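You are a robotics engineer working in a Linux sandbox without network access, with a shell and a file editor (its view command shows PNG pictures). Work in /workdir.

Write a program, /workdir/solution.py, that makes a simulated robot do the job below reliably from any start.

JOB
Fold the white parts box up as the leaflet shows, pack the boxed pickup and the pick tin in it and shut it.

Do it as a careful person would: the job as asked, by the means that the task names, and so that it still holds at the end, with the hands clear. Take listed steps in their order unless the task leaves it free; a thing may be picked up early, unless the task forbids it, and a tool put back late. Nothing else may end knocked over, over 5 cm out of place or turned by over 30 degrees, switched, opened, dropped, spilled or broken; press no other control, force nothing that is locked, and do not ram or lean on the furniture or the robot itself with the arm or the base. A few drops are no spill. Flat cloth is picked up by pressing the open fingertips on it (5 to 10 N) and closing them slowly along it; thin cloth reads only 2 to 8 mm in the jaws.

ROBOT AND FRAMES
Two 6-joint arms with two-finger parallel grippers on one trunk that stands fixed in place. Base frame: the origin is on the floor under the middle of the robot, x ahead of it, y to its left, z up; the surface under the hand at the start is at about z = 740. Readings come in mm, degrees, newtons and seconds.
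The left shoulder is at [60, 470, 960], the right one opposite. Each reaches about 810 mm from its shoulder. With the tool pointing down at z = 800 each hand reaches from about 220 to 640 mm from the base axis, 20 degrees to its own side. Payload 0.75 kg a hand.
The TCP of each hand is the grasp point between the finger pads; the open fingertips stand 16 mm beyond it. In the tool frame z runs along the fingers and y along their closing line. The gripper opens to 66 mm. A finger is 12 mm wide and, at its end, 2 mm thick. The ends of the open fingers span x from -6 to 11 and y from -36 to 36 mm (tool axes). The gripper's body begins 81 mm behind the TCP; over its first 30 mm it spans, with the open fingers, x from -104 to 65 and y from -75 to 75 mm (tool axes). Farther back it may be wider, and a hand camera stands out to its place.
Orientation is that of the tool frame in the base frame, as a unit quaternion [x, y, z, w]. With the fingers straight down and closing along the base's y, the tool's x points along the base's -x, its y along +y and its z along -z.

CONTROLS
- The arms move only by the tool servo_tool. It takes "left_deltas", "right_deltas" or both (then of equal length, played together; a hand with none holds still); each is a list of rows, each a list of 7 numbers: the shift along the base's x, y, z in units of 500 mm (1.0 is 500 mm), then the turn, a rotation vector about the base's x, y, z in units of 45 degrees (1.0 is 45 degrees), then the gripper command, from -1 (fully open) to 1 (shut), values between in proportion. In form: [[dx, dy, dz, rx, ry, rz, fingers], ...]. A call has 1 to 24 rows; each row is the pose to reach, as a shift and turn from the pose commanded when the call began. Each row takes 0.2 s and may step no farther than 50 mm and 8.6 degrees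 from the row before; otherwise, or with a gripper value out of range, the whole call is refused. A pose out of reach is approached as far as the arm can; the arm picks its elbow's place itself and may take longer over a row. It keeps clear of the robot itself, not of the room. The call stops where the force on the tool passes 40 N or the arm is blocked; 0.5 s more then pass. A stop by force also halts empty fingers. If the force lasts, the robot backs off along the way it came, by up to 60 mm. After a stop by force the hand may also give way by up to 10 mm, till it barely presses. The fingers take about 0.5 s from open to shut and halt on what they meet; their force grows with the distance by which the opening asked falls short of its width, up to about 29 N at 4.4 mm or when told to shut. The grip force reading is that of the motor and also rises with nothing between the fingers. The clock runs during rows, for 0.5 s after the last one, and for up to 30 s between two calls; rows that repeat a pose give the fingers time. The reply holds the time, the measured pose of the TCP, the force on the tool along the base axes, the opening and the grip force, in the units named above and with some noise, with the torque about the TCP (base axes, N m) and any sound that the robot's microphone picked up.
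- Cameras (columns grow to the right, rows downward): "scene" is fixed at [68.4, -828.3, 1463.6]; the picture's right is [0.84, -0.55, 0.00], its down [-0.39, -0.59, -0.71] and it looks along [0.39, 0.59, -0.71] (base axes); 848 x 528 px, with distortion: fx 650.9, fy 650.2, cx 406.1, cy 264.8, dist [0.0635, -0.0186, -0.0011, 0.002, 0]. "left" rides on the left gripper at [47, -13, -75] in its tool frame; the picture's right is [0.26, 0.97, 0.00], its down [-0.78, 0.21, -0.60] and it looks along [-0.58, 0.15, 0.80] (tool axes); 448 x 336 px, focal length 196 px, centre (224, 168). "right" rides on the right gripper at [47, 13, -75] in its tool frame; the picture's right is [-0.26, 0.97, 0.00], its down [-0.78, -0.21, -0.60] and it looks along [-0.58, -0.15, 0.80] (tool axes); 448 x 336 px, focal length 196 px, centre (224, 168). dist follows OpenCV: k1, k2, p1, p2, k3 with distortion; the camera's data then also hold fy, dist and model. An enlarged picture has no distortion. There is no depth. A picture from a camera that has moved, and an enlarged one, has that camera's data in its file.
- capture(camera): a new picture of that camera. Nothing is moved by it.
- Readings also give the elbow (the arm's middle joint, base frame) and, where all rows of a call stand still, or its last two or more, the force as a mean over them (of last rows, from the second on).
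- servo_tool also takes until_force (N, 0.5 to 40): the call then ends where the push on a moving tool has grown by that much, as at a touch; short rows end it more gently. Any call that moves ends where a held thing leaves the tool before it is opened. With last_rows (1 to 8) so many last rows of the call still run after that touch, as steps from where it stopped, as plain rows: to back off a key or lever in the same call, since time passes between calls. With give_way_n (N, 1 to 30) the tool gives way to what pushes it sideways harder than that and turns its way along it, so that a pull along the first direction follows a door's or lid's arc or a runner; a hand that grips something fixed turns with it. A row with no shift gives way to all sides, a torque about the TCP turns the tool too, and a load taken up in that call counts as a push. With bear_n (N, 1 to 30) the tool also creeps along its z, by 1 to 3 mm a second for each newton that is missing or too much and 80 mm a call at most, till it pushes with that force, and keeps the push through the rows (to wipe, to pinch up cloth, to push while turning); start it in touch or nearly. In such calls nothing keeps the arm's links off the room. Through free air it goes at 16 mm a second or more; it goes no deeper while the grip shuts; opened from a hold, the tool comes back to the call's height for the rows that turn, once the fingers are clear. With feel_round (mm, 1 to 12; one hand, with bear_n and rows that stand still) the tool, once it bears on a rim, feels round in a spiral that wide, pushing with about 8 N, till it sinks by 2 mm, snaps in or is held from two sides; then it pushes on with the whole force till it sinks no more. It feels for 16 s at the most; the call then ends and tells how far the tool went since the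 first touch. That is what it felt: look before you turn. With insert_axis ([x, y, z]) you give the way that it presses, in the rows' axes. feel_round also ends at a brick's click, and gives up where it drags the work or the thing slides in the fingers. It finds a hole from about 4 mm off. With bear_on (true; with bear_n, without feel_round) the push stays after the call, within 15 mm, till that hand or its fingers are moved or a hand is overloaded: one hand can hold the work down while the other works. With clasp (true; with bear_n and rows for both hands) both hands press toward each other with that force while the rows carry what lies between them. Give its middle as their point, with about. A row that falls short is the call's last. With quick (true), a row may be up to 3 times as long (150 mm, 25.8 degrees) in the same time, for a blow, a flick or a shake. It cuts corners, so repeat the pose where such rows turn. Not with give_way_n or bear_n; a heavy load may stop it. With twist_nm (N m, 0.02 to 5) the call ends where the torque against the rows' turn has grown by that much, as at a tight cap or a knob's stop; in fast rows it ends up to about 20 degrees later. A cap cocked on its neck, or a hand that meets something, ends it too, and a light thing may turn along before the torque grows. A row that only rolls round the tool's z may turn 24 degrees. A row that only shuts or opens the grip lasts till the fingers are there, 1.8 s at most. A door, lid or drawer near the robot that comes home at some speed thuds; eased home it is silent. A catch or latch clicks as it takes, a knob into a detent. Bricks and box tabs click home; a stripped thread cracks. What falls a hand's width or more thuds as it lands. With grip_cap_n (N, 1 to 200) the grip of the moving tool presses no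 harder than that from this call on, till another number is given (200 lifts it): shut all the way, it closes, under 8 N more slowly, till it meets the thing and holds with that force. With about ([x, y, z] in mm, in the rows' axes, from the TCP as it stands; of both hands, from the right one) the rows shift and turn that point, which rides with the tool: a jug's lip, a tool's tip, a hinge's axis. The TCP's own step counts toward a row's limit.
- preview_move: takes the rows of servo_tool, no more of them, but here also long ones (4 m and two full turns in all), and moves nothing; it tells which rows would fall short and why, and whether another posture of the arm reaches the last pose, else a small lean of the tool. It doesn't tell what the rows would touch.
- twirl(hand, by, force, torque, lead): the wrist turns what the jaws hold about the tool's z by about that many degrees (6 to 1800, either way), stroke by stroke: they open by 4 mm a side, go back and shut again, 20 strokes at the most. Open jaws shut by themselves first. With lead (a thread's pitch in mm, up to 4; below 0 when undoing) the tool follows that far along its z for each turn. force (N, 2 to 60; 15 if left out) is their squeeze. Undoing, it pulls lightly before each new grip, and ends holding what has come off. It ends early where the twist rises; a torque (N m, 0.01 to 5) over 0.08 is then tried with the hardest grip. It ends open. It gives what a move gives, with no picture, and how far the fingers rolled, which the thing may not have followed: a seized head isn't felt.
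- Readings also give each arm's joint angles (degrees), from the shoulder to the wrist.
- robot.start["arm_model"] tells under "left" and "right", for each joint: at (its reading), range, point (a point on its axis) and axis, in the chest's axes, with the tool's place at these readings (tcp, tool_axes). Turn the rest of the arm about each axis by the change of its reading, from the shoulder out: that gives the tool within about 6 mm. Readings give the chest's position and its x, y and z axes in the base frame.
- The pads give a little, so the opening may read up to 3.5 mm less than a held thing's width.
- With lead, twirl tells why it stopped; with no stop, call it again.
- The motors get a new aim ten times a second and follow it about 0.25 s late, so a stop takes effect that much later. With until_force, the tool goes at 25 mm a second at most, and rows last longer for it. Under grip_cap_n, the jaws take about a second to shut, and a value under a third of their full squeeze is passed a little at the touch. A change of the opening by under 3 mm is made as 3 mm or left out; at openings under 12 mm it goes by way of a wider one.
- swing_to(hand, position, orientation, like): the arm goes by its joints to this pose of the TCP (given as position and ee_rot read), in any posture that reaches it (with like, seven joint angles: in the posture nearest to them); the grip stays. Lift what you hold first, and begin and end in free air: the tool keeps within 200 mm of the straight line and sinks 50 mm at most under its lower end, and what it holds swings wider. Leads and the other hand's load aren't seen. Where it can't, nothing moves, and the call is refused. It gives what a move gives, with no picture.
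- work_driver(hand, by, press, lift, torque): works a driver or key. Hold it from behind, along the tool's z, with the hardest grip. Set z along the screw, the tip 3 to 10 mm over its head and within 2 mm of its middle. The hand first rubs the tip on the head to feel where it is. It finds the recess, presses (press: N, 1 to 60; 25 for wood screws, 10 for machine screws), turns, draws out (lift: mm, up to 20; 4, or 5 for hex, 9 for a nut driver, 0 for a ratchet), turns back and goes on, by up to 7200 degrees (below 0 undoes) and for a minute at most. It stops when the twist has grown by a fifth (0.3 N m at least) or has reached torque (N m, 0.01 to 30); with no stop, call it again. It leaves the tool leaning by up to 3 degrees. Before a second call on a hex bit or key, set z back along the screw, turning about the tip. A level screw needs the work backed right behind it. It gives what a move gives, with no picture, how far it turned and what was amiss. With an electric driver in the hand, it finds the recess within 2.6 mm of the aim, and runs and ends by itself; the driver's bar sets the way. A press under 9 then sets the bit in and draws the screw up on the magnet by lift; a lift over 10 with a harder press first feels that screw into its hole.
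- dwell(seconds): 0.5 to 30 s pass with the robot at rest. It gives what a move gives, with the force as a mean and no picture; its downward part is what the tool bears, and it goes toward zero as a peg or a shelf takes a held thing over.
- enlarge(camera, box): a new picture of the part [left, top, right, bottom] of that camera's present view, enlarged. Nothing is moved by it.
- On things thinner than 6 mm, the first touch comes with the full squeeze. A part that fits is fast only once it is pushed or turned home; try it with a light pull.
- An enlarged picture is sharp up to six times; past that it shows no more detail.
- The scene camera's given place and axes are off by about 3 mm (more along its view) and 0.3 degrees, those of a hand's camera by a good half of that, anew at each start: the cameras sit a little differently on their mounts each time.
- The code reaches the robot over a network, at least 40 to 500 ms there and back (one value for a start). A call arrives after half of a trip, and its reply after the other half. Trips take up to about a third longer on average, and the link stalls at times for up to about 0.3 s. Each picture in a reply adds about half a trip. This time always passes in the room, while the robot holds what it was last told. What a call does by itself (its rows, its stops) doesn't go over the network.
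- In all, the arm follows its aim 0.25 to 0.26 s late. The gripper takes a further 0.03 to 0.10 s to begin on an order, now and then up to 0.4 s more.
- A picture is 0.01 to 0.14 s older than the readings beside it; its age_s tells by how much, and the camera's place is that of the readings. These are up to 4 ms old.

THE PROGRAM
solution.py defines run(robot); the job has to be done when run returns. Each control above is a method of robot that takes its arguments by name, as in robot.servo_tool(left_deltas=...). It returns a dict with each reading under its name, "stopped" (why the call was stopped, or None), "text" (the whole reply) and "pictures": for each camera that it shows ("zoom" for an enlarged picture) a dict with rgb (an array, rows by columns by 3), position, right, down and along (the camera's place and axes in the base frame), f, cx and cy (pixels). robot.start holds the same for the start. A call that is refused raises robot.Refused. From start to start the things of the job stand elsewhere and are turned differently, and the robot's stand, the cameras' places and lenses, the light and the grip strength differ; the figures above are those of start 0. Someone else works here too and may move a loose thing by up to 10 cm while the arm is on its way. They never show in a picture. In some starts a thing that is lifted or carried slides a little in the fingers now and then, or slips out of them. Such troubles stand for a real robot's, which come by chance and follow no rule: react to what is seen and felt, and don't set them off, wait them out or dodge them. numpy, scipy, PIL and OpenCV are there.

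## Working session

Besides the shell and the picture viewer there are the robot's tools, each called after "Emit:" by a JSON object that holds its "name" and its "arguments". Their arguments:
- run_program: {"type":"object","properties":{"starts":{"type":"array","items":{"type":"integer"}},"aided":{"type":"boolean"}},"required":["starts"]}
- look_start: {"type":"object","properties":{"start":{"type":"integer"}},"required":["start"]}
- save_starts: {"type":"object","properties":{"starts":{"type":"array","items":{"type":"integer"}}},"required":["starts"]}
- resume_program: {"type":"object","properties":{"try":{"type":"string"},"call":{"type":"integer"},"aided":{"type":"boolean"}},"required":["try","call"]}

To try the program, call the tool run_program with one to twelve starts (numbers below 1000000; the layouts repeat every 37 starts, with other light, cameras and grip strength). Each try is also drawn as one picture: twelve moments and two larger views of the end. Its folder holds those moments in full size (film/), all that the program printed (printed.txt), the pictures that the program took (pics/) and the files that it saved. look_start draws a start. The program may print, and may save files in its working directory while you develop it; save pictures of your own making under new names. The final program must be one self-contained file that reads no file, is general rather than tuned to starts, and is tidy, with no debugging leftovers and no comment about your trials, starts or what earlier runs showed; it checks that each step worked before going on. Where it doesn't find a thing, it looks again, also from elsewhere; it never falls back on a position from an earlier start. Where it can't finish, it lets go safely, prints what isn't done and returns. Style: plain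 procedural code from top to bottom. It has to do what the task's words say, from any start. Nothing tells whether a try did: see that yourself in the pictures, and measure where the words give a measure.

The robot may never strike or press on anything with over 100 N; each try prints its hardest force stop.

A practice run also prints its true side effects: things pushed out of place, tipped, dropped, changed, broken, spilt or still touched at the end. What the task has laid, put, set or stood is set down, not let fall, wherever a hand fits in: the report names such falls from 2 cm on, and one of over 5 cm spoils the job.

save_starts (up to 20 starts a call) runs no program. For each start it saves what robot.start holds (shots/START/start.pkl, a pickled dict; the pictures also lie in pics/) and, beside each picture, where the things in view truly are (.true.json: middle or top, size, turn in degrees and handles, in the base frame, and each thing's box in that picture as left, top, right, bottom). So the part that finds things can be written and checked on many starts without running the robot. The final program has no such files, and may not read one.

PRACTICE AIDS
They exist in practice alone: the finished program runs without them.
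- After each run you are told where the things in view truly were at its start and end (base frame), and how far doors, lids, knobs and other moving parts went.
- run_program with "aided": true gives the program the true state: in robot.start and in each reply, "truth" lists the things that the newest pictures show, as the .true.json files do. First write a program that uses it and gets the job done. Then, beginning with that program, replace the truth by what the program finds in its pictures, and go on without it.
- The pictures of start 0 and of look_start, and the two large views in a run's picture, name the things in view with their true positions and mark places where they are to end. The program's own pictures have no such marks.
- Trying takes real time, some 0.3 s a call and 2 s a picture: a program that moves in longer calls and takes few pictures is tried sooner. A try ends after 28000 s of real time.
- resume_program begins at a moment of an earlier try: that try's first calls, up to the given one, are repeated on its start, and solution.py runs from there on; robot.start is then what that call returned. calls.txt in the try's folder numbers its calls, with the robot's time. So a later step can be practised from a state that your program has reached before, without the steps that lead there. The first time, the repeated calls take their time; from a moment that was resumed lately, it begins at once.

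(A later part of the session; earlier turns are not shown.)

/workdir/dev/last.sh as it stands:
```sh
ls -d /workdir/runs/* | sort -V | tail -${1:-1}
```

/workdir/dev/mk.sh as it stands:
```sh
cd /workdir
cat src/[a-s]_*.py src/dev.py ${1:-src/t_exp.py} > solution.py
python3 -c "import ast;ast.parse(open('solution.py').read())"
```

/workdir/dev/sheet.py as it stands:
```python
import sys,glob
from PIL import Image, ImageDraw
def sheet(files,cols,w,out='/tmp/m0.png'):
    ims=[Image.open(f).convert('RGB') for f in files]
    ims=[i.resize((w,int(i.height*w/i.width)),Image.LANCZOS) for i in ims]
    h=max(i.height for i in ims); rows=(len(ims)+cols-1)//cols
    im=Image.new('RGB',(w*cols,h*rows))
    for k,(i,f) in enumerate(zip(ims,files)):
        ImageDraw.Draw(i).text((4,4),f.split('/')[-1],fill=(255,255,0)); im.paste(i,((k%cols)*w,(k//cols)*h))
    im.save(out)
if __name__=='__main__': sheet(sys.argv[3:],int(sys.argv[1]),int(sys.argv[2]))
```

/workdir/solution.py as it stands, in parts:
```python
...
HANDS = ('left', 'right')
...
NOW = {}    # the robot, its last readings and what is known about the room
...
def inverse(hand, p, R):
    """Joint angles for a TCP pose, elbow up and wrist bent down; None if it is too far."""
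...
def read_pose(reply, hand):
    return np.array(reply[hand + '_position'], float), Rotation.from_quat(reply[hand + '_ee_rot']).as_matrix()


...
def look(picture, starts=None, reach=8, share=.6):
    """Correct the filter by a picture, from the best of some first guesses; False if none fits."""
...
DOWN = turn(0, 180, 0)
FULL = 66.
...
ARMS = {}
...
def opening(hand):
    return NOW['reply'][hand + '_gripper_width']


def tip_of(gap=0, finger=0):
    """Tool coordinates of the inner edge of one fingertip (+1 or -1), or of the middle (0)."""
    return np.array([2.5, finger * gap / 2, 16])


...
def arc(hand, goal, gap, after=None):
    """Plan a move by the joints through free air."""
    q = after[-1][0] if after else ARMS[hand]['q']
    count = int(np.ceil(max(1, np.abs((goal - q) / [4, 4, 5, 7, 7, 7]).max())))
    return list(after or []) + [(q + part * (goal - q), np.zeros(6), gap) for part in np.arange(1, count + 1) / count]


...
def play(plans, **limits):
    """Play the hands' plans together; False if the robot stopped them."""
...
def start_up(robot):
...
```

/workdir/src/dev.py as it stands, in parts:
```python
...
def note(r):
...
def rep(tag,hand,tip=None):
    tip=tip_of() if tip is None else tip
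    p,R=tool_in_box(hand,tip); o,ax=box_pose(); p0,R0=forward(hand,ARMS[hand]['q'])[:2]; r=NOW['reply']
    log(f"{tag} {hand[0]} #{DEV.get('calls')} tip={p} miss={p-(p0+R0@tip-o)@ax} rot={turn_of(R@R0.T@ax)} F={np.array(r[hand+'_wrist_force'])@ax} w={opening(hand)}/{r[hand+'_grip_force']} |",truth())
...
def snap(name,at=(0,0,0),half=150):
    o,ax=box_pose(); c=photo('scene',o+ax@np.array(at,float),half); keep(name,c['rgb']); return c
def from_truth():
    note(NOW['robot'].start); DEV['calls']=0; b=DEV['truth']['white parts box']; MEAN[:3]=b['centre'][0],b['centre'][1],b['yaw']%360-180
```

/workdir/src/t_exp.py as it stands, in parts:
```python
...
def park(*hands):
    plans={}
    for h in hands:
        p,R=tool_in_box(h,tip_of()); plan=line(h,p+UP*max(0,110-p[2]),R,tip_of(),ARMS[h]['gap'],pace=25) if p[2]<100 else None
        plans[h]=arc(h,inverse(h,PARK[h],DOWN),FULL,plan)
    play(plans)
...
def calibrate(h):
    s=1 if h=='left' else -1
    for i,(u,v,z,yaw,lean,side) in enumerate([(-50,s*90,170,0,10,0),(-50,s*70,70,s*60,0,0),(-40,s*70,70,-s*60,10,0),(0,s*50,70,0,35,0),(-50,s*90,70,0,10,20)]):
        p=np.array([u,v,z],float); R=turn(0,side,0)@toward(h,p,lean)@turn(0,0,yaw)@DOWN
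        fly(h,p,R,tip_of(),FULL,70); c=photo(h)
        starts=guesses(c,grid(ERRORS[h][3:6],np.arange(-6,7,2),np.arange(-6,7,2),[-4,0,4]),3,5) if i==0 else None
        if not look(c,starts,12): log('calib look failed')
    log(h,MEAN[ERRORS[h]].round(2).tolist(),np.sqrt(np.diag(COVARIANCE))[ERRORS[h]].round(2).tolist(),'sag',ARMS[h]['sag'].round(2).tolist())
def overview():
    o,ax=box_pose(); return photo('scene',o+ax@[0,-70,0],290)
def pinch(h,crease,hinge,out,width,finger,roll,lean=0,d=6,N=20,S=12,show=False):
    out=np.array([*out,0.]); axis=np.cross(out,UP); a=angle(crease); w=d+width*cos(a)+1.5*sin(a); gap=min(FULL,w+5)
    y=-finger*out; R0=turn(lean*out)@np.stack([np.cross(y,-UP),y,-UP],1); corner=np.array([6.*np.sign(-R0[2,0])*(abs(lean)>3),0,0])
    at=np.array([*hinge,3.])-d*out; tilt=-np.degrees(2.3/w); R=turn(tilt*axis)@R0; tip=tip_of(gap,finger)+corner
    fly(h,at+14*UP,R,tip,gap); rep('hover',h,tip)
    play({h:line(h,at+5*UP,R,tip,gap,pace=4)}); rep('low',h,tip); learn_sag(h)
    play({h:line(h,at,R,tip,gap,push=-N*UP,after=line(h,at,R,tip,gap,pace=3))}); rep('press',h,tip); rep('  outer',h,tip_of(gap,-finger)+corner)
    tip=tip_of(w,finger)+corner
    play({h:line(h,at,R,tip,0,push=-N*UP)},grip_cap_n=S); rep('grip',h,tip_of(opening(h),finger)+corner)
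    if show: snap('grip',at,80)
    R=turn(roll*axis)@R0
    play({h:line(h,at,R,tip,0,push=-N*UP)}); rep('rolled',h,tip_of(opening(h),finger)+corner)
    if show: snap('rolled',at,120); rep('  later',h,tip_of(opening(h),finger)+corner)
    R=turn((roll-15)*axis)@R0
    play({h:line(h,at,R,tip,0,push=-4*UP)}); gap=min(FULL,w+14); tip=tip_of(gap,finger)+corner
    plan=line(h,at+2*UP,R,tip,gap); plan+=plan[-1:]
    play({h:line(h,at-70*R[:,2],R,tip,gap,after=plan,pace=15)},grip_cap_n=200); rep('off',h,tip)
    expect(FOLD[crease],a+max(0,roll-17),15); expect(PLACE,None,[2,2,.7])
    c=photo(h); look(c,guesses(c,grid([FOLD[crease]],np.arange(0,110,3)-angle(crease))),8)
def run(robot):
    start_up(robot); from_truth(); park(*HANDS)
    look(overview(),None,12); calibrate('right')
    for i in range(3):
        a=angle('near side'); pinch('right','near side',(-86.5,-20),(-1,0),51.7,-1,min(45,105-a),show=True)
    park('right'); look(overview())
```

```bash
cd /workdir; d=$(sh dev/last.sh); cat $d/log.txt; python3 dev/sheet.py 4 480 $d/s0*.png
```

```text
  look1 s 521/521  box=422.9,-84.0,4.6 ||  box=425,-79,741,5 t0
  look2 r 223/227  box=425.7,-84.5,4.6 ||  box=425,-79,741,5 t0
  look3 r 136/136  box=427.1,-82.4,4.6 ||  box=425,-79,741,5 t0
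  look4 r 203/207  box=426.9,-82.5,4.6 ||  box=425,-79,741,5 t0
  look5 r 134/137  box=428.3,-84.0,4.7 ||  box=425,-79,741,5 t0
  look6 r 209/216  box=427.9,-83.6,4.7 ||  box=425,-79,741,5 t0
right [0.66, 0.09, 0.08, -4.13, -0.39, -1.08, -0.63, 1.93, -1.33, -0.12, -0.08, -0.02] [0.32, 0.21, 0.33, 0.11, 0.23, 0.3, 0.53, 0.47, 0.98, 0.1, 0.1, 0.2] sag [-0.16, 0.84, 0.26, 0.24, 0.21, -0.17]
hover r #14 tip=[-83.3 -19.6  15.1] miss=[0. 0. 0.] rot=[ 0.  0. -0.] F=[-0.2  0.4  1.6] w=62.9/0.1 |  box=425,-79,741,5 t0
low r #15 tip=[-75.6 -19.5  10.2] miss=[4.9 0.5 2.2] rot=[ 0.1 -0.2 -0.2] F=[-2.9 -3.5  2.2] w=62.9/0.0 |  box=425,-79,741,5 t0
press r #16 tip=[-81.1 -22.1   4.4] miss=[-0.6 -2.1  1.4] rot=[-0.1  0.4 -0.4] F=[ 5.8  1.9 29. ] w=63.9/3.1 |  box=424,-79,741,5 t0
  outer r #16 tip=[-143.8  -21.7    2.3] miss=[-0.6 -1.7  1.8] rot=[-0.1  0.4 -0.4] F=[ 5.8  1.9 29. ] w=63.9/3.1 |  box=424,-79,741,5 t0
grip r #17 tip=[-81.3 -22.4   4.3] miss=[ 0.  -2.4  1.3] rot=[-0.3  0.8 -0.2] F=[ 0.9 -1.7 25.9] w=56.1/8.1 |  box=423,-79,741,5 t0
   STOP stopped in row 9 (right hand): the force on the tool passed its limit at 40 N (the readings are from after the stop); the commanded pose is now the measured one
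rolled r #19 tip=[-79.  -21.4   6. ] miss=[0. 0. 0.] rot=[ 0. -0.  0.] F=[ 3.2  1.9 -1.3] w=58.5/0.1 | Sn=18 box=426,-77,741,4 t0
  later r #20 tip=[-79.  -21.4   6. ] miss=[0. 0. 0.] rot=[ 0. -0.  0.] F=[ 3.2  1.9 -1.3] w=58.5/0.1 | Sn=18 box=426,-77,741,4 t0
off r #22 tip=[-42.8 -20.   66.3] miss=[ 2.7 -0.   2.7] rot=[ 0.2 -1.3 -0.2] F=[-4.5 -2.8  0.2] w=66.0/0.0 | Sn=18 box=425,-77,742,4 t0
  look9 r 163/163 Sn=18~15 box=429.1,-82.6,4.6 || Sn=18 box=425,-77,742,4 t0
hover r #24 tip=[-82.5 -18.2  20.6] miss=[0. 0. 0.] rot=[ 0. -0.  0.] F=[1.6 1.7 2.2] w=60.9/0.0 | Sn=18 box=425,-77,742,4 t0
low r #25 tip=[-76.  -19.7   9.3] miss=[4.5 0.3 1.3] rot=[ 0.4 -0.  -0.7] F=[-2.3 -2.2  1.4] w=60.9/0.0 | Sn=18 box=425,-77,742,4 t0
press r #26 tip=[-80.9 -21.3   4.1] miss=[-0.4 -1.3  1.1] rot=[-0.2  0.1  0.1] F=[ 7.3  5.3 29.1] w=62.2/3.8 | Sn=18 box=425,-77,741,4 t0
  outer r #26 tip=[-141.4  -21.4    1.7] miss=[-0.4 -1.4  1.2] rot=[-0.2  0.1  0.1] F=[ 7.3  5.3 29.1] w=62.2/3.8 | Sn=18 box=425,-77,741,4 t0
grip r #27 tip=[-81.3 -22.2   4.1] miss=[-0.  -2.2  1.1] rot=[-0.3  0.7  0.2] F=[ 2.2 -1.  24.1] w=54.1/11.1 | Sn=18 box=424,-78,741,5 t0
rolled r #29 tip=[-80.5 -23.1   4.8] miss=[ 2.7 -3.1 -0.9] rot=[-0.9 -2.   1.7] F=[-12.2 -10.3  34.2] w=47.9/11.1 | Sn=70 box=424,-78,741,5 t0
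  later r #30 tip=[-80.5 -23.1   4.8] miss=[ 2.7 -3.1 -0.9] rot=[-0.9 -2.   1.7] F=[-12.2 -10.3  34.2] w=47.9/11.1 | Sn=70 box=424,-77,741,5 t0
off r #32 tip=[-46.4 -21.6  61.8] miss=[-0.9 -1.6 -1.8] rot=[-0.1  0.3  0.3] F=[-4.4 -3.2  0.2] w=66.0/0.1 | Sn=34 box=427,-76,742,4 t0
  look12 r 157/159 Sn=34~15 box=431.0,-81.1,4.6 || Sn=34 box=427,-76,742,4 t0
hover r #34 tip=[-85.7 -19.3  15.3] miss=[0. 0. 0.] rot=[-0. -0. -0.] F=[1.  0.4 0.8] w=55.1/0.1 | Sn=34 box=427,-76,742,4 t0
low r #35 tip=[-75.2 -21.3  10.1] miss=[ 5.3 -1.3  2.1] rot=[ 0.  -0.3 -0.9] F=[-2.9 -3.1  1.7] w=55.1/0.0 | Sn=34 box=427,-76,742,4 t0
press r #36 tip=[-80.7 -20.7   4.1] miss=[-0.2 -0.7  1.1] rot=[0.3 0.2 0.1] F=[ 7.2  4.6 30.8] w=56.1/3.3 | Sn=34 box=427,-76,741,4 t0
  outer r #36 tip=[-135.2  -20.8    1.7] miss=[-0.2 -0.8  1.3] rot=[0.3 0.2 0.1] F=[ 7.2  4.6 30.8] w=56.1/3.3 | Sn=34 box=427,-76,741,4 t0
grip r #37 tip=[-81.4 -21.3   4.2] miss=[ 1.1 -1.3  1.3] rot=[0.2 0.4 0.2] F=[ 2.1  0.5 24.7] w=45.6/9.7 | Sn=36 box=426,-76,741,5 t0
rolled r #39 tip=[-87.  -24.3   5.8] miss=[ 10.3  -4.3 -14. ] rot=[ 0.2 -3.1  0. ] F=[ 2.5  3.  18.7] w=2.0/17.3 | Sn=131 box=423,-77,741,5 t0
  later r #40 tip=[-87.  -24.3   5.8] miss=[ 10.3  -4.3 -14. ] rot=[ 0.2 -3.1  0. ] F=[ 2.5  3.  18.7] w=2.0/17.3 | Sn=131 box=423,-77,741,5 t0
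off r #42 tip=[-45.8 -19.5  63.8] miss=[-0.3  0.5  0.1] rot=[0.7 0.5 0.3] F=[-4.9 -4.1  0.4] w=63.9/0.1 | Sn=69 box=419,-71,741,4 t0
  look15 r 84/161 Sn=25~15 box=434.4,-76.7,4.0 || Sn=69 box=419,-71,741,4 t0
  look16 s 472/506 Sn=68~15 box=425.1,-77.4,4.1 ||  box=419,-71,741,4 t0
```

View /tmp/m0.png

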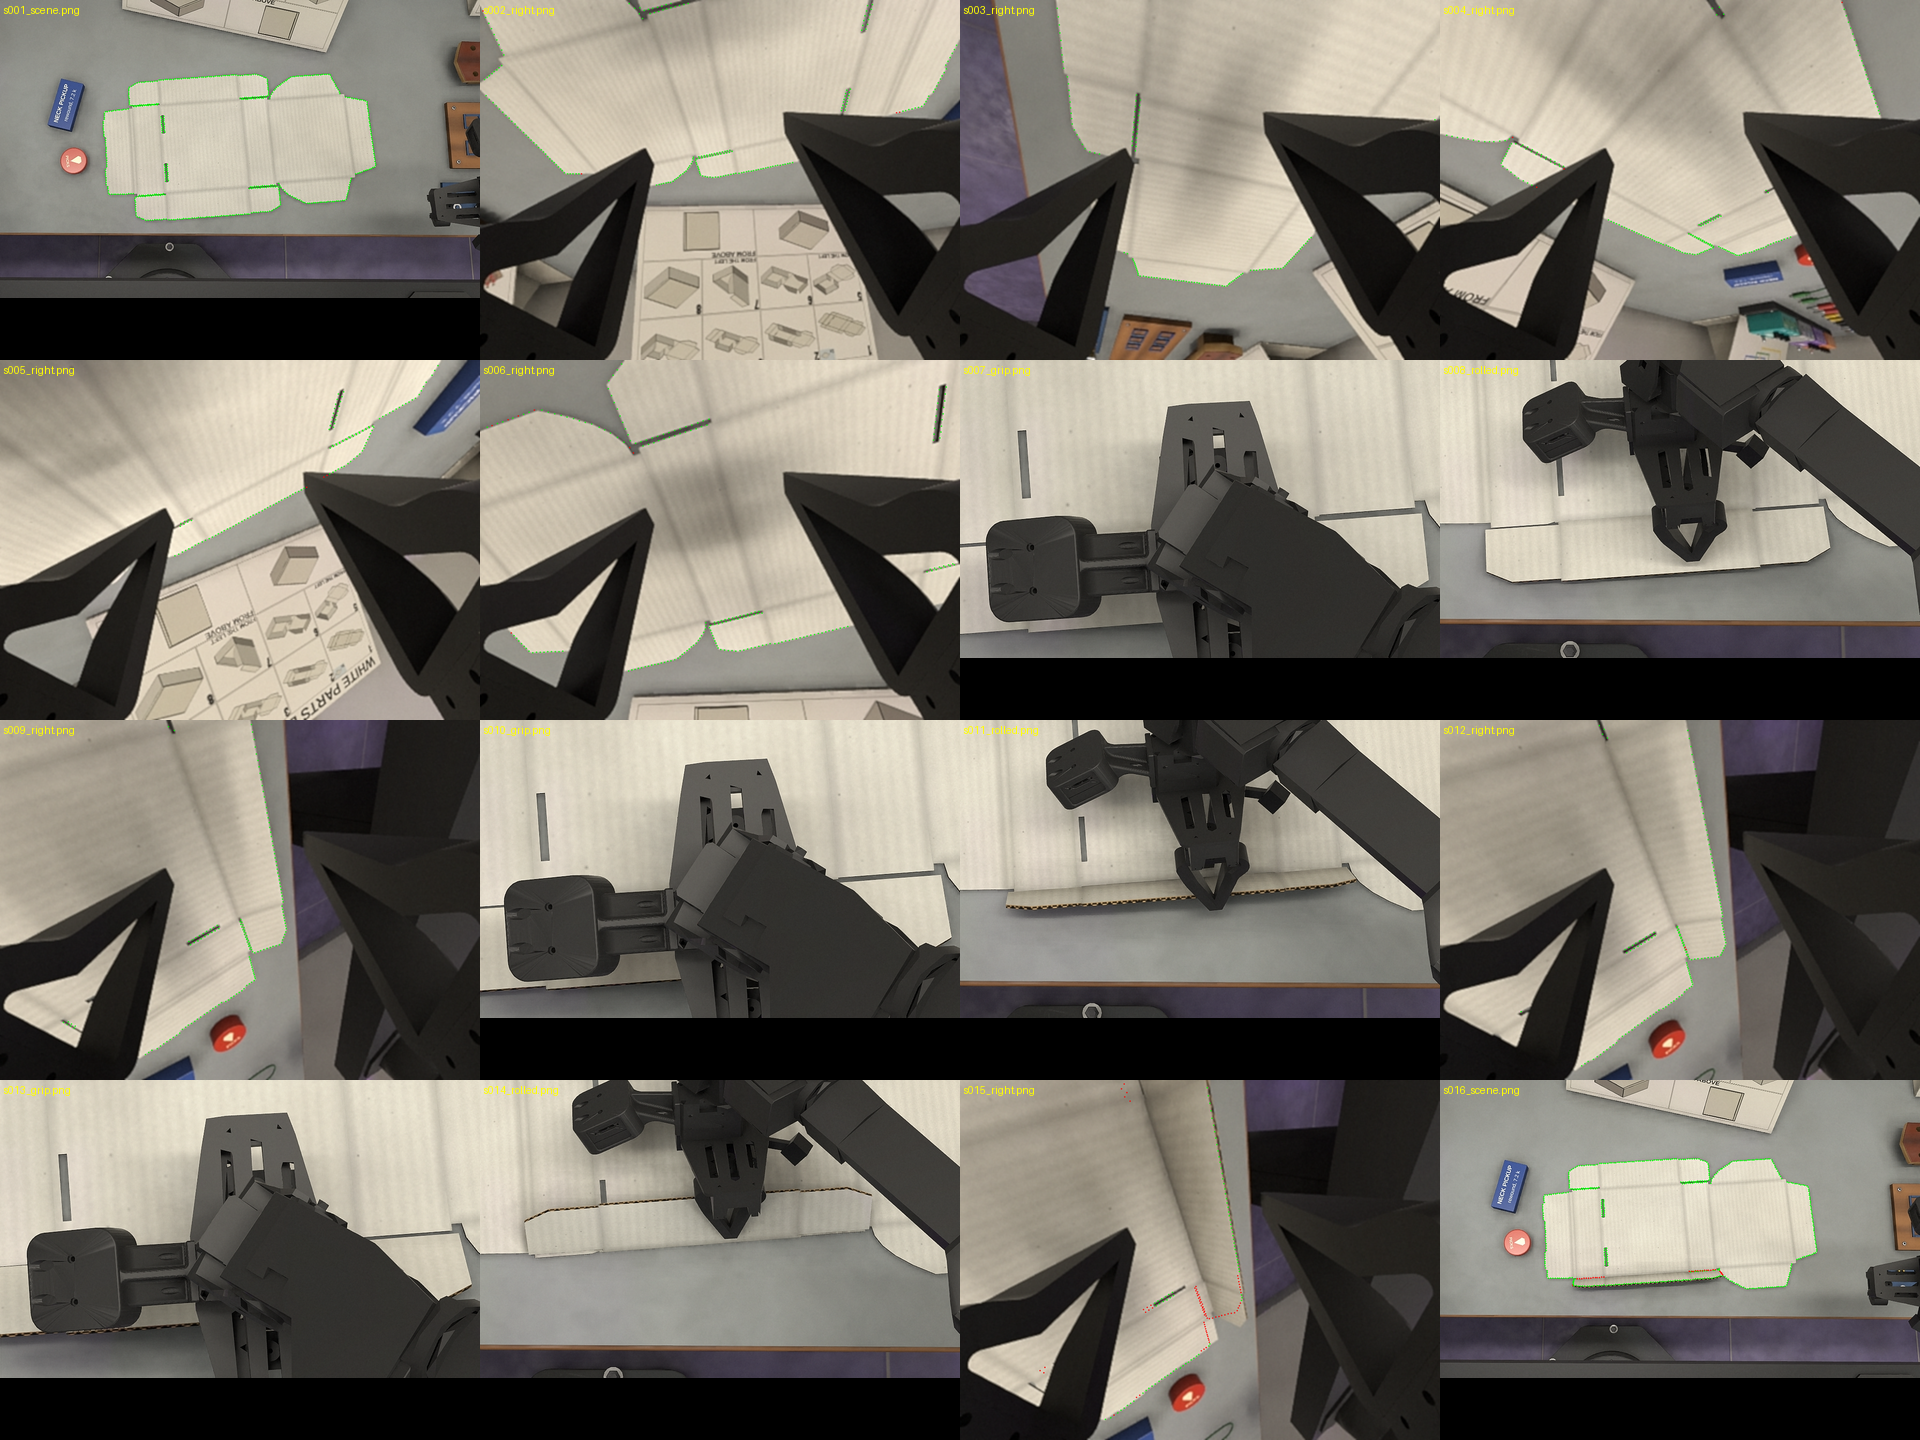

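```bash
cd /workdir
python3 - <<'EOF'
s=open('/workdir/src/t_exp.py').read()
s=s.replace("N=20,S=12,show=False):","N=16,S=12,show=False,hold=0):")
s=s.replace("""    if show: snap('rolled',at,120); rep('  later',h,tip_of(opening(h),finger)+corner)
""","""    for i in range(hold):
        NOW['reply']=NOW['robot'].dwell(seconds=5); note(NOW['reply']); rep('  later',h,tip_of(opening(h),finger)+corner)
""")
s=s[:s.index('def run(robot)')]+'''
def ident():
    out=[]
    for pl,pr in (((330,300,900),(330,-300,900)),((400,130,830),(400,-130,830)),((480,170,830),(480,-170,830)),((260,250,830),(260,-250,830))):
        q0={h:inverse(h,np.array(p,float),DOWN) for h,p in zip(HANDS,(pl,pr))}
        play({h:arc(h,q0[h],FULL) for h in HANDS})
        for k,(a,b) in enumerate([(0,3),(3,0),(0,-3),(-3,0),(0,.5),(.5,0)]):
            sg=np.array([1,1,-1,1,1,1]); play({h:[(q0[h]+sg*(a+(b-a)*t)*([-1,1,1,1,1,1] if h=='left' else 1),np.zeros(6),FULL) for t in np.linspace(0,1,5)[1:]] for h in HANDS})
            for h in HANDS:
                qm=inverse(h,*read_pose(NOW['reply'],h)); qc=inverse(h,*ARMS[h]['command']); out.append((h,k,qm,qc,ARMS[h]['way'].copy()))
    pickle.dump(out,open('ident.pkl','wb'))
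def run(robot):
    start_up(robot); from_truth(); park(*HANDS); ident(); park(*HANDS)
    look(overview(),None,12); calibrate('right')
    pinch('right','near side',(-86.5,-20),(-1,0),51.7,-1,35,hold=4)
    pinch('right','near side',(-86.5,-20),(-1,0),51.7,-1,20,hold=4)
    pinch('right','near side',(-86.5,-20),(-1,0),51.7,-1,20,hold=6)
    park('right'); look(overview())
'''
open('/workdir/src/t_exp.py','w').write(s)
EOF
sh dev/mk.sh
```

```text
(no output)
```

Emit:
{"name": "run_program", "arguments": {"starts": [12], "aided": true}}

```text
start 12: the program ran to its end; ended at 205 s after 82 calls; force stops 0; side effects: none; picture: runs/013_start12/film.png
truly, at the start (base frame, mm): white parts box middle [425.0, -79.0, 741.0], turned -175.0 degrees; boxed pickup middle [501.0, 188.0, 750.0], turned -14.0 degrees; white parts box inside top [425.0, -81.0, 743.0], turned -175.0 degrees; pick tin middle [392.0, 169.0, 749.0], turned -171.0 degrees; white parts box right side middle [313.0, -88.0, 741.0], turned to -0.0 degrees (shut 90.0, open 0.0); white parts box right back ear middle [321.0, -194.0, 741.0], turned to 0.0 degrees (shut 90.0, open 0.0); white parts box back wall middle [433.0, -186.0, 741.0], turned to -0.0 degrees (shut 90.0, open 0.0); white parts box right front ear middle [304.0, 20.0, 741.0], turned to -0.0 degrees (shut 90.0, open 0.0); white parts box front wall middle [416.0, 28.0, 741.0], turned to -0.0 degrees (shut 90.0, open 0.0); white parts box right lid wing middle [340.0, -299.0, 741.0], turned to 0.0 degrees (shut 90.0, open 0.0); white parts box inner wall middle [412.0, 85.0, 741.0], turned to -0.0 degrees (shut 90.0, open 0.0); white parts box wall top middle [414.0, 57.0, 741.0], turned to -0.0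 degrees (shut 90.0, open 0.0); white parts box lid middle [441.0, -287.0, 741.0], turned to 0.0 degrees (shut 90.0, open 0.0); white parts box left side middle [536.0, -70.0, 741.0], turned to 0.0 degrees (shut 90.0, open 0.0); white parts box left back ear middle [545.0, -176.0, 741.0], turned to 0.0 degrees (shut 90.0, open 0.0); green power lead middle [390.0, 421.0, 743.0]
truly, at the end (base frame, mm): white parts box middle [426.0, -77.0, 742.0], turned -176.0 degrees; boxed pickup middle [501.0, 188.0, 750.0], turned -14.0 degrees; white parts box inside top [426.0, -79.0, 743.0], turned -176.0 degrees; pick tin middle [392.0, 169.0, 749.0], turned -171.0 degrees; bush nut middle [341.0, -555.0, 753.0], turned -90.0 degrees; green power lead middle [390.0, 421.0, 743.0]; bush nut middle [341.0, -597.0, 753.0], turned -90.0 degrees; white parts box right lid wing middle [341.0, -297.0, 742.0], turned to 0.0 degrees (shut 90.0, open 0.0); white parts box lid flap middle [449.0, -383.0, 741.0], turned to -0.0 degrees (shut 90.0, open 0.0); green power plug middle [483.0, 388.0, 745.0], turned -90.0 degrees; bush nut middle [341.0, -639.0, 753.0], turned -90.0 degrees; green power plug middle [483.0, 452.0, 745.0], turned -90.0 degrees; red jack plug middle [473.0, 527.0, 747.0], turned -90.0 degrees; white parts box lid middle [442.0, -286.0, 742.0], turned to 0.0 degrees (shut 90.0, open 0.0); peg board middle [324.0, -660.0, 749.0], turned -90.0 degrees; white parts box right back ear middle [325.0, -192.0, 752.0], turned to 0.1 degrees (shut 90.0, open 0.0)
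truly, parts that move: white parts box right side turns from 90 (shut) to 0 (open) degrees: -0 at the start, -0 to 46.3 on the way, 24.6 at the end; white parts box right back ear turns from 90 (shut) to 0 (open) degrees: 0 at the start, 0 to 0.1 on the way, 0.1 at the end; white parts box back wall turns from 90 (shut) to 0 (open) degrees: -0 at the start, -0 to 0.2 on the way, -0 at the end; white parts box right front ear turns from 90 (shut) to 0 (open) degrees: -0 at the start, -0 to -0 on the way, -0 at the end; white parts box front wall turns from 90 (shut) to 0 (open) degrees: -0 at the start, -0 to 0.3 on the way, 0.3 at the end; white parts box right lid wing turns from 90 (shut) to 0 (open) degrees: 0 at the start, 0 to 0 on the way, 0 at the end; white parts box inner wall turns from 90 (shut) to 0 (open) degrees: -0 at the start, -0 to -0 on the way, -0 at the end; white parts box wall top turns from 90 (shut) to 0 (open) degrees: -0 at the start, -0 to -0 on the way, -0 at the end
```

```bash
cd /workdir; d=$(sh dev/last.sh); grep -v "hover\|outer" $d/log.txt | tail -n +8; python3 - <<EOF
import pickle,numpy as np
np.set_printoptions(precision=2,suppress=True,linewidth=200)
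D=pickle.load(open('$d/ident.pkl','rb'))
for h in ('left','right'):
    E=[d for d in D if d[0]==h]
    for i in range(0,len(E),6):
        L=[(d[3]-d[2]) for d in E[i:i+6]]; w=E[i][4]
        up=(L[0]+L[3])/2; dn=(L[1]+L[2])/2
        print(h[0],E[i][2].round(0),'sag',-(up+dn)/2,'fr',(up-dn)/2*w,'rep',np.abs(L[0]-L[3]).max().round(2),'small',(L[4]-L[5])/2*w)
EOF
```

```text
low r #44 tip=[-76.2 -18.6   9.9] miss=[4.3 1.4 1.9] rot=[ 0.2 -0.2 -0.3] F=[-2.8 -2.2  1.6] w=62.9/0.1 |  box=425,-79,741,5 t0
press r #45 tip=[-79.9 -22.1   4.6] miss=[ 0.6 -2.1  1.6] rot=[ 0.2  0.1 -0.4] F=[ 6.4  4.4 25.5] w=63.9/3.0 |  box=425,-79,741,5 t0
grip r #46 tip=[-80.3 -22.1   5. ] miss=[ 0.3 -2.1  2. ] rot=[ 0.1  0.4 -0.2] F=[-0.2 -3.2 22.8] w=57.5/11.1 |  box=423,-79,741,5 t0
rolled r #47 tip=[-80.  -23.    5.3] miss=[ 1.8 -3.   1.3] rot=[-1.1 -1.2  0.6] F=[-10.7  -9.6  32.3] w=54.4/11.9 | Sn=41 box=424,-79,741,5 t0
  later r #48 tip=[-79.6 -22.7   5.2] miss=[ 2.3 -2.7  1.3] rot=[-1.1 -1.   0.6] F=[-8.3 -7.1 30.6] w=54.4/11.9 | Sn=41 box=424,-79,741,5 t0
  later r #49 tip=[-79.2 -22.8   5.3] miss=[ 2.7 -2.8  1.4] rot=[-1.1 -1.   0.6] F=[-7.5 -6.4 31.6] w=54.4/11.3 | Sn=41 box=424,-78,741,4 t0
  later r #50 tip=[-78.9 -22.5   5.3] miss=[ 2.9 -2.5  1.3] rot=[-1.  -1.   0.5] F=[-6.3 -5.5 31. ] w=54.4/11.1 | Sn=41 box=425,-78,741,4 t0
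  later r #51 tip=[-78.7 -22.3   5.3] miss=[ 3.2 -2.3  1.3] rot=[-1.  -1.   0.6] F=[-6.7 -5.6 31.2] w=54.4/11.9 | Sn=41 box=425,-78,741,4 t0
off r #53 tip=[-56.9 -21.7  67.9] miss=[-0.4 -1.7 -0.8] rot=[-0.5 -0.2 -0.4] F=[-0.1  0.7 -2. ] w=66.0/0.1 | Sn=19 box=432,-76,742,4 t0
  look7 r 88/157 Sn=48~15 box=428.6,-81.3,4.3 || Sn=19 box=432,-76,742,4 t0
low r #56 tip=[-76.6 -19.5  10.3] miss=[3.9 0.5 2.3] rot=[ 0.3 -0.5 -0.6] F=[-2.6 -3.6  1.9] w=60.9/0.0 | Sn=19 box=432,-76,742,4 t0
press r #57 tip=[-80.1 -20.    4.9] miss=[0.4 0.  1.9] rot=[0.2 0.1 0.4] F=[ 5.7  3.2 23.6] w=62.2/3.2 | Sn=19 box=431,-76,741,4 t0
grip r #58 tip=[-82.  -20.9   5.1] miss=[ 3.2 -0.9  2.3] rot=[0.4 0.3 0.1] F=[ 3.8  1.4 19.1] w=46.2/10.6 | Sn=19 box=429,-77,741,4 t0
rolled r #59 tip=[-81.8 -21.8   5.1] miss=[ 3.4 -1.8  0.4] rot=[ 0.  -0.7  0.4] F=[-2.7 -3.3 23.4] w=45.6/9.6 | Sn=40 box=429,-77,741,4 t0
  later r #60 tip=[-82.  -21.7   5.2] miss=[ 3.4 -1.7  0.4] rot=[ 0.  -0.6  0.4] F=[-2.7 -3.6 24.3] w=45.2/9.9 | Sn=40 box=429,-77,741,4 t0
  later r #61 tip=[-81.9 -21.6   5.1] miss=[ 3.5 -1.6  0.3] rot=[ 0.1 -0.5  0.3] F=[-2.1 -3.7 25.6] w=45.2/12.0 | Sn=41 box=429,-77,741,4 t0
  later r #62 tip=[-81.9 -21.4   5.1] miss=[ 3.5 -1.4  0.3] rot=[ 0.2 -0.5  0.2] F=[-1.2 -2.8 25. ] w=45.2/11.9 | Sn=41 box=429,-77,741,4 t0
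  later r #63 tip=[-81.9 -21.3   5.1] miss=[ 3.5 -1.3  0.3] rot=[ 0.2 -0.5  0.2] F=[-2.1 -1.7 25.2] w=45.2/11.3 | Sn=41 box=429,-77,741,4 t0
off r #65 tip=[-75.  -22.2  72. ] miss=[-0.6 -2.2 -0.7] rot=[-0.4  0.2 -0.3] F=[-0.2  0.2 -3.1] w=65.6/0.1 | Sn=21 box=427,-77,742,4 t0
  look8 r 176/178 Sn=21~15 box=430.2,-80.8,4.4 || Sn=21 box=427,-77,742,4 t0
low r #68 tip=[-76.  -20.8   9.1] miss=[ 4.5 -0.8  1.1] rot=[ 0.2 -0.2 -0.7] F=[-3.  -3.2  0.5] w=59.8/0.0 | Sn=21 box=427,-77,742,4 t0
press r #69 tip=[-80.6 -19.2   5.2] miss=[-0.1  0.8  2.2] rot=[0.2 0.  0.2] F=[ 7.   5.5 23.2] w=60.9/3.4 | Sn=21 box=427,-77,741,4 t0
grip r #70 tip=[-82.  -19.7   5.1] miss=[-0.3  0.3  2.1] rot=[0.  0.7 0.1] F=[-0.3 -0.8 23.9] w=52.4/11.0 | Sn=21 box=425,-78,741,4 t0
rolled r #71 tip=[-82.2 -20.4   5.6] miss=[ 0.7 -0.4  1.7] rot=[-0.3 -0.4  0.6] F=[-5.1 -5.  25. ] w=49.6/11.7 | Sn=46 box=425,-78,741,4 t0
  later r #72 tip=[-82.  -20.4   5.6] miss=[ 0.9 -0.4  1.7] rot=[-0.4 -0.5  0.5] F=[-4.  -3.3 24.6] w=49.6/11.1 | Sn=46 box=425,-77,741,4 t0
  later r #73 tip=[-82.1 -20.1   5.6] miss=[ 1.  -0.1  1.7] rot=[-0.3 -0.4  0.5] F=[-4.4 -3.4 25.4] w=49.3/10.8 | Sn=46 box=426,-77,741,4 t0
  later r #74 tip=[-82.  -20.1   5.6] miss=[ 1.1 -0.1  1.7] rot=[-0.3 -0.4  0.5] F=[-3.4 -4.3 24.4] w=49.3/10.3 | Sn=46 box=426,-77,741,4 t0
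  later r #75 tip=[-82.  -19.9   5.6] miss=[1.  0.1 1.6] rot=[-0.2 -0.3  0.5] F=[-4.  -2.9 25.6] w=49.3/10.5 | Sn=46 box=426,-77,741,4 t0
  later r #76 tip=[-82.  -19.7   5.4] miss=[1.  0.3 1.5] rot=[-0.1 -0.4  0.4] F=[-3.  -2.7 25.2] w=49.3/10.7 | Sn=46 box=426,-77,741,4 t0
  later r #77 tip=[-82.  -19.6   5.4] miss=[1.1 0.4 1.5] rot=[-0.1 -0.4  0.4] F=[-3.  -2.4 25.1] w=49.3/9.8 | Sn=46 box=426,-77,741,4 t0
off r #79 tip=[-75.9 -20.2  74.3] miss=[-1.5 -0.2  1.5] rot=[-0.4 -0.2  0. ] F=[ 1.  -0.2 -2.9] w=66.0/0.1 | Sn=25 box=426,-77,742,4 t0
  look9 r 160/171 Sn=24~15 box=429.8,-80.7,4.4 || Sn=25 box=426,-77,742,4 t0
  look10 s 515/521 Sn=24 box=429.5,-80.6,4.5 ||  box=426,-77,742,4 t0
l [-35.   4. 118.   3.  61. -29.] sag [ 0.09  0.65  0.2  -0.16  0.13  0.19] fr [0.08 0.52 0.4  0.02 0.25 0.25] rep 0.17 small [0.17 0.52 0.29 0.14 0.02 0.12]
l [-48.  37.  82.   3.  64. -42.] sag [ 0.02  1.03  0.42 -0.1  -0.05  0.1 ] fr [0.09 0.92 0.59 0.1  0.44 0.22] rep 0.34 small [ 0.04  0.83  0.46 -0.    0.34  0.24]
l [-39.  44.  70.   3.  70. -32.] sag [ 0.05  1.26  0.15 -0.02  0.18 -0.1 ] fr [0.08 0.92 0.54 0.11 0.31 0.33] rep 0.37 small [0.08 0.92 0.44 0.11 0.16 0.23]
l [-51.  10. 127.   3.  46. -44.] sag [ 0.12  0.59  0.2  -0.2   0.12  0.13] fr [0.07 0.51 0.36 0.03 0.16 0.37] rep 0.6 small [ 0.02  0.53  0.3  -0.12  0.06  0.49]
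r [ 35.   4. 118.   3.  61.  35.] sag [ 0.06  0.32  0.42  0.06 -0.09 -0.05] fr [0.1  0.52 0.36 0.13 0.15 0.18] rep 0.43 small [ 0.27  0.61  0.5  -0.06  0.27  0.35]
r [48. 37. 82.  3. 64. 48.] sag [ 0.04  0.89  0.44  0.   -0.01  0.08] fr [0.03 0.88 0.47 0.13 0.22 0.09] rep 0.23 small [ 0.14  0.76  0.28 -0.06  0.03  0.2 ]
r [39. 44. 70.  3. 69. 39.] sag [-0.05  0.87  0.65  0.11 -0.11 -0.11] fr [0.03 0.86 0.38 0.2  0.1  0.09] rep 1.01 small [ 0.12  0.85  0.18  0.22 -0.01  0.01]
r [ 51.  10. 128.   3.  46.  51.] sag [ 0.01  0.22  0.42 -0.06  0.09  0.08] fr [ 0.14  0.57  0.39  0.21  0.14 -0.07] rep 0.21 small [ 0.02  0.54  0.28  0.27  0.05 -0.01]
```

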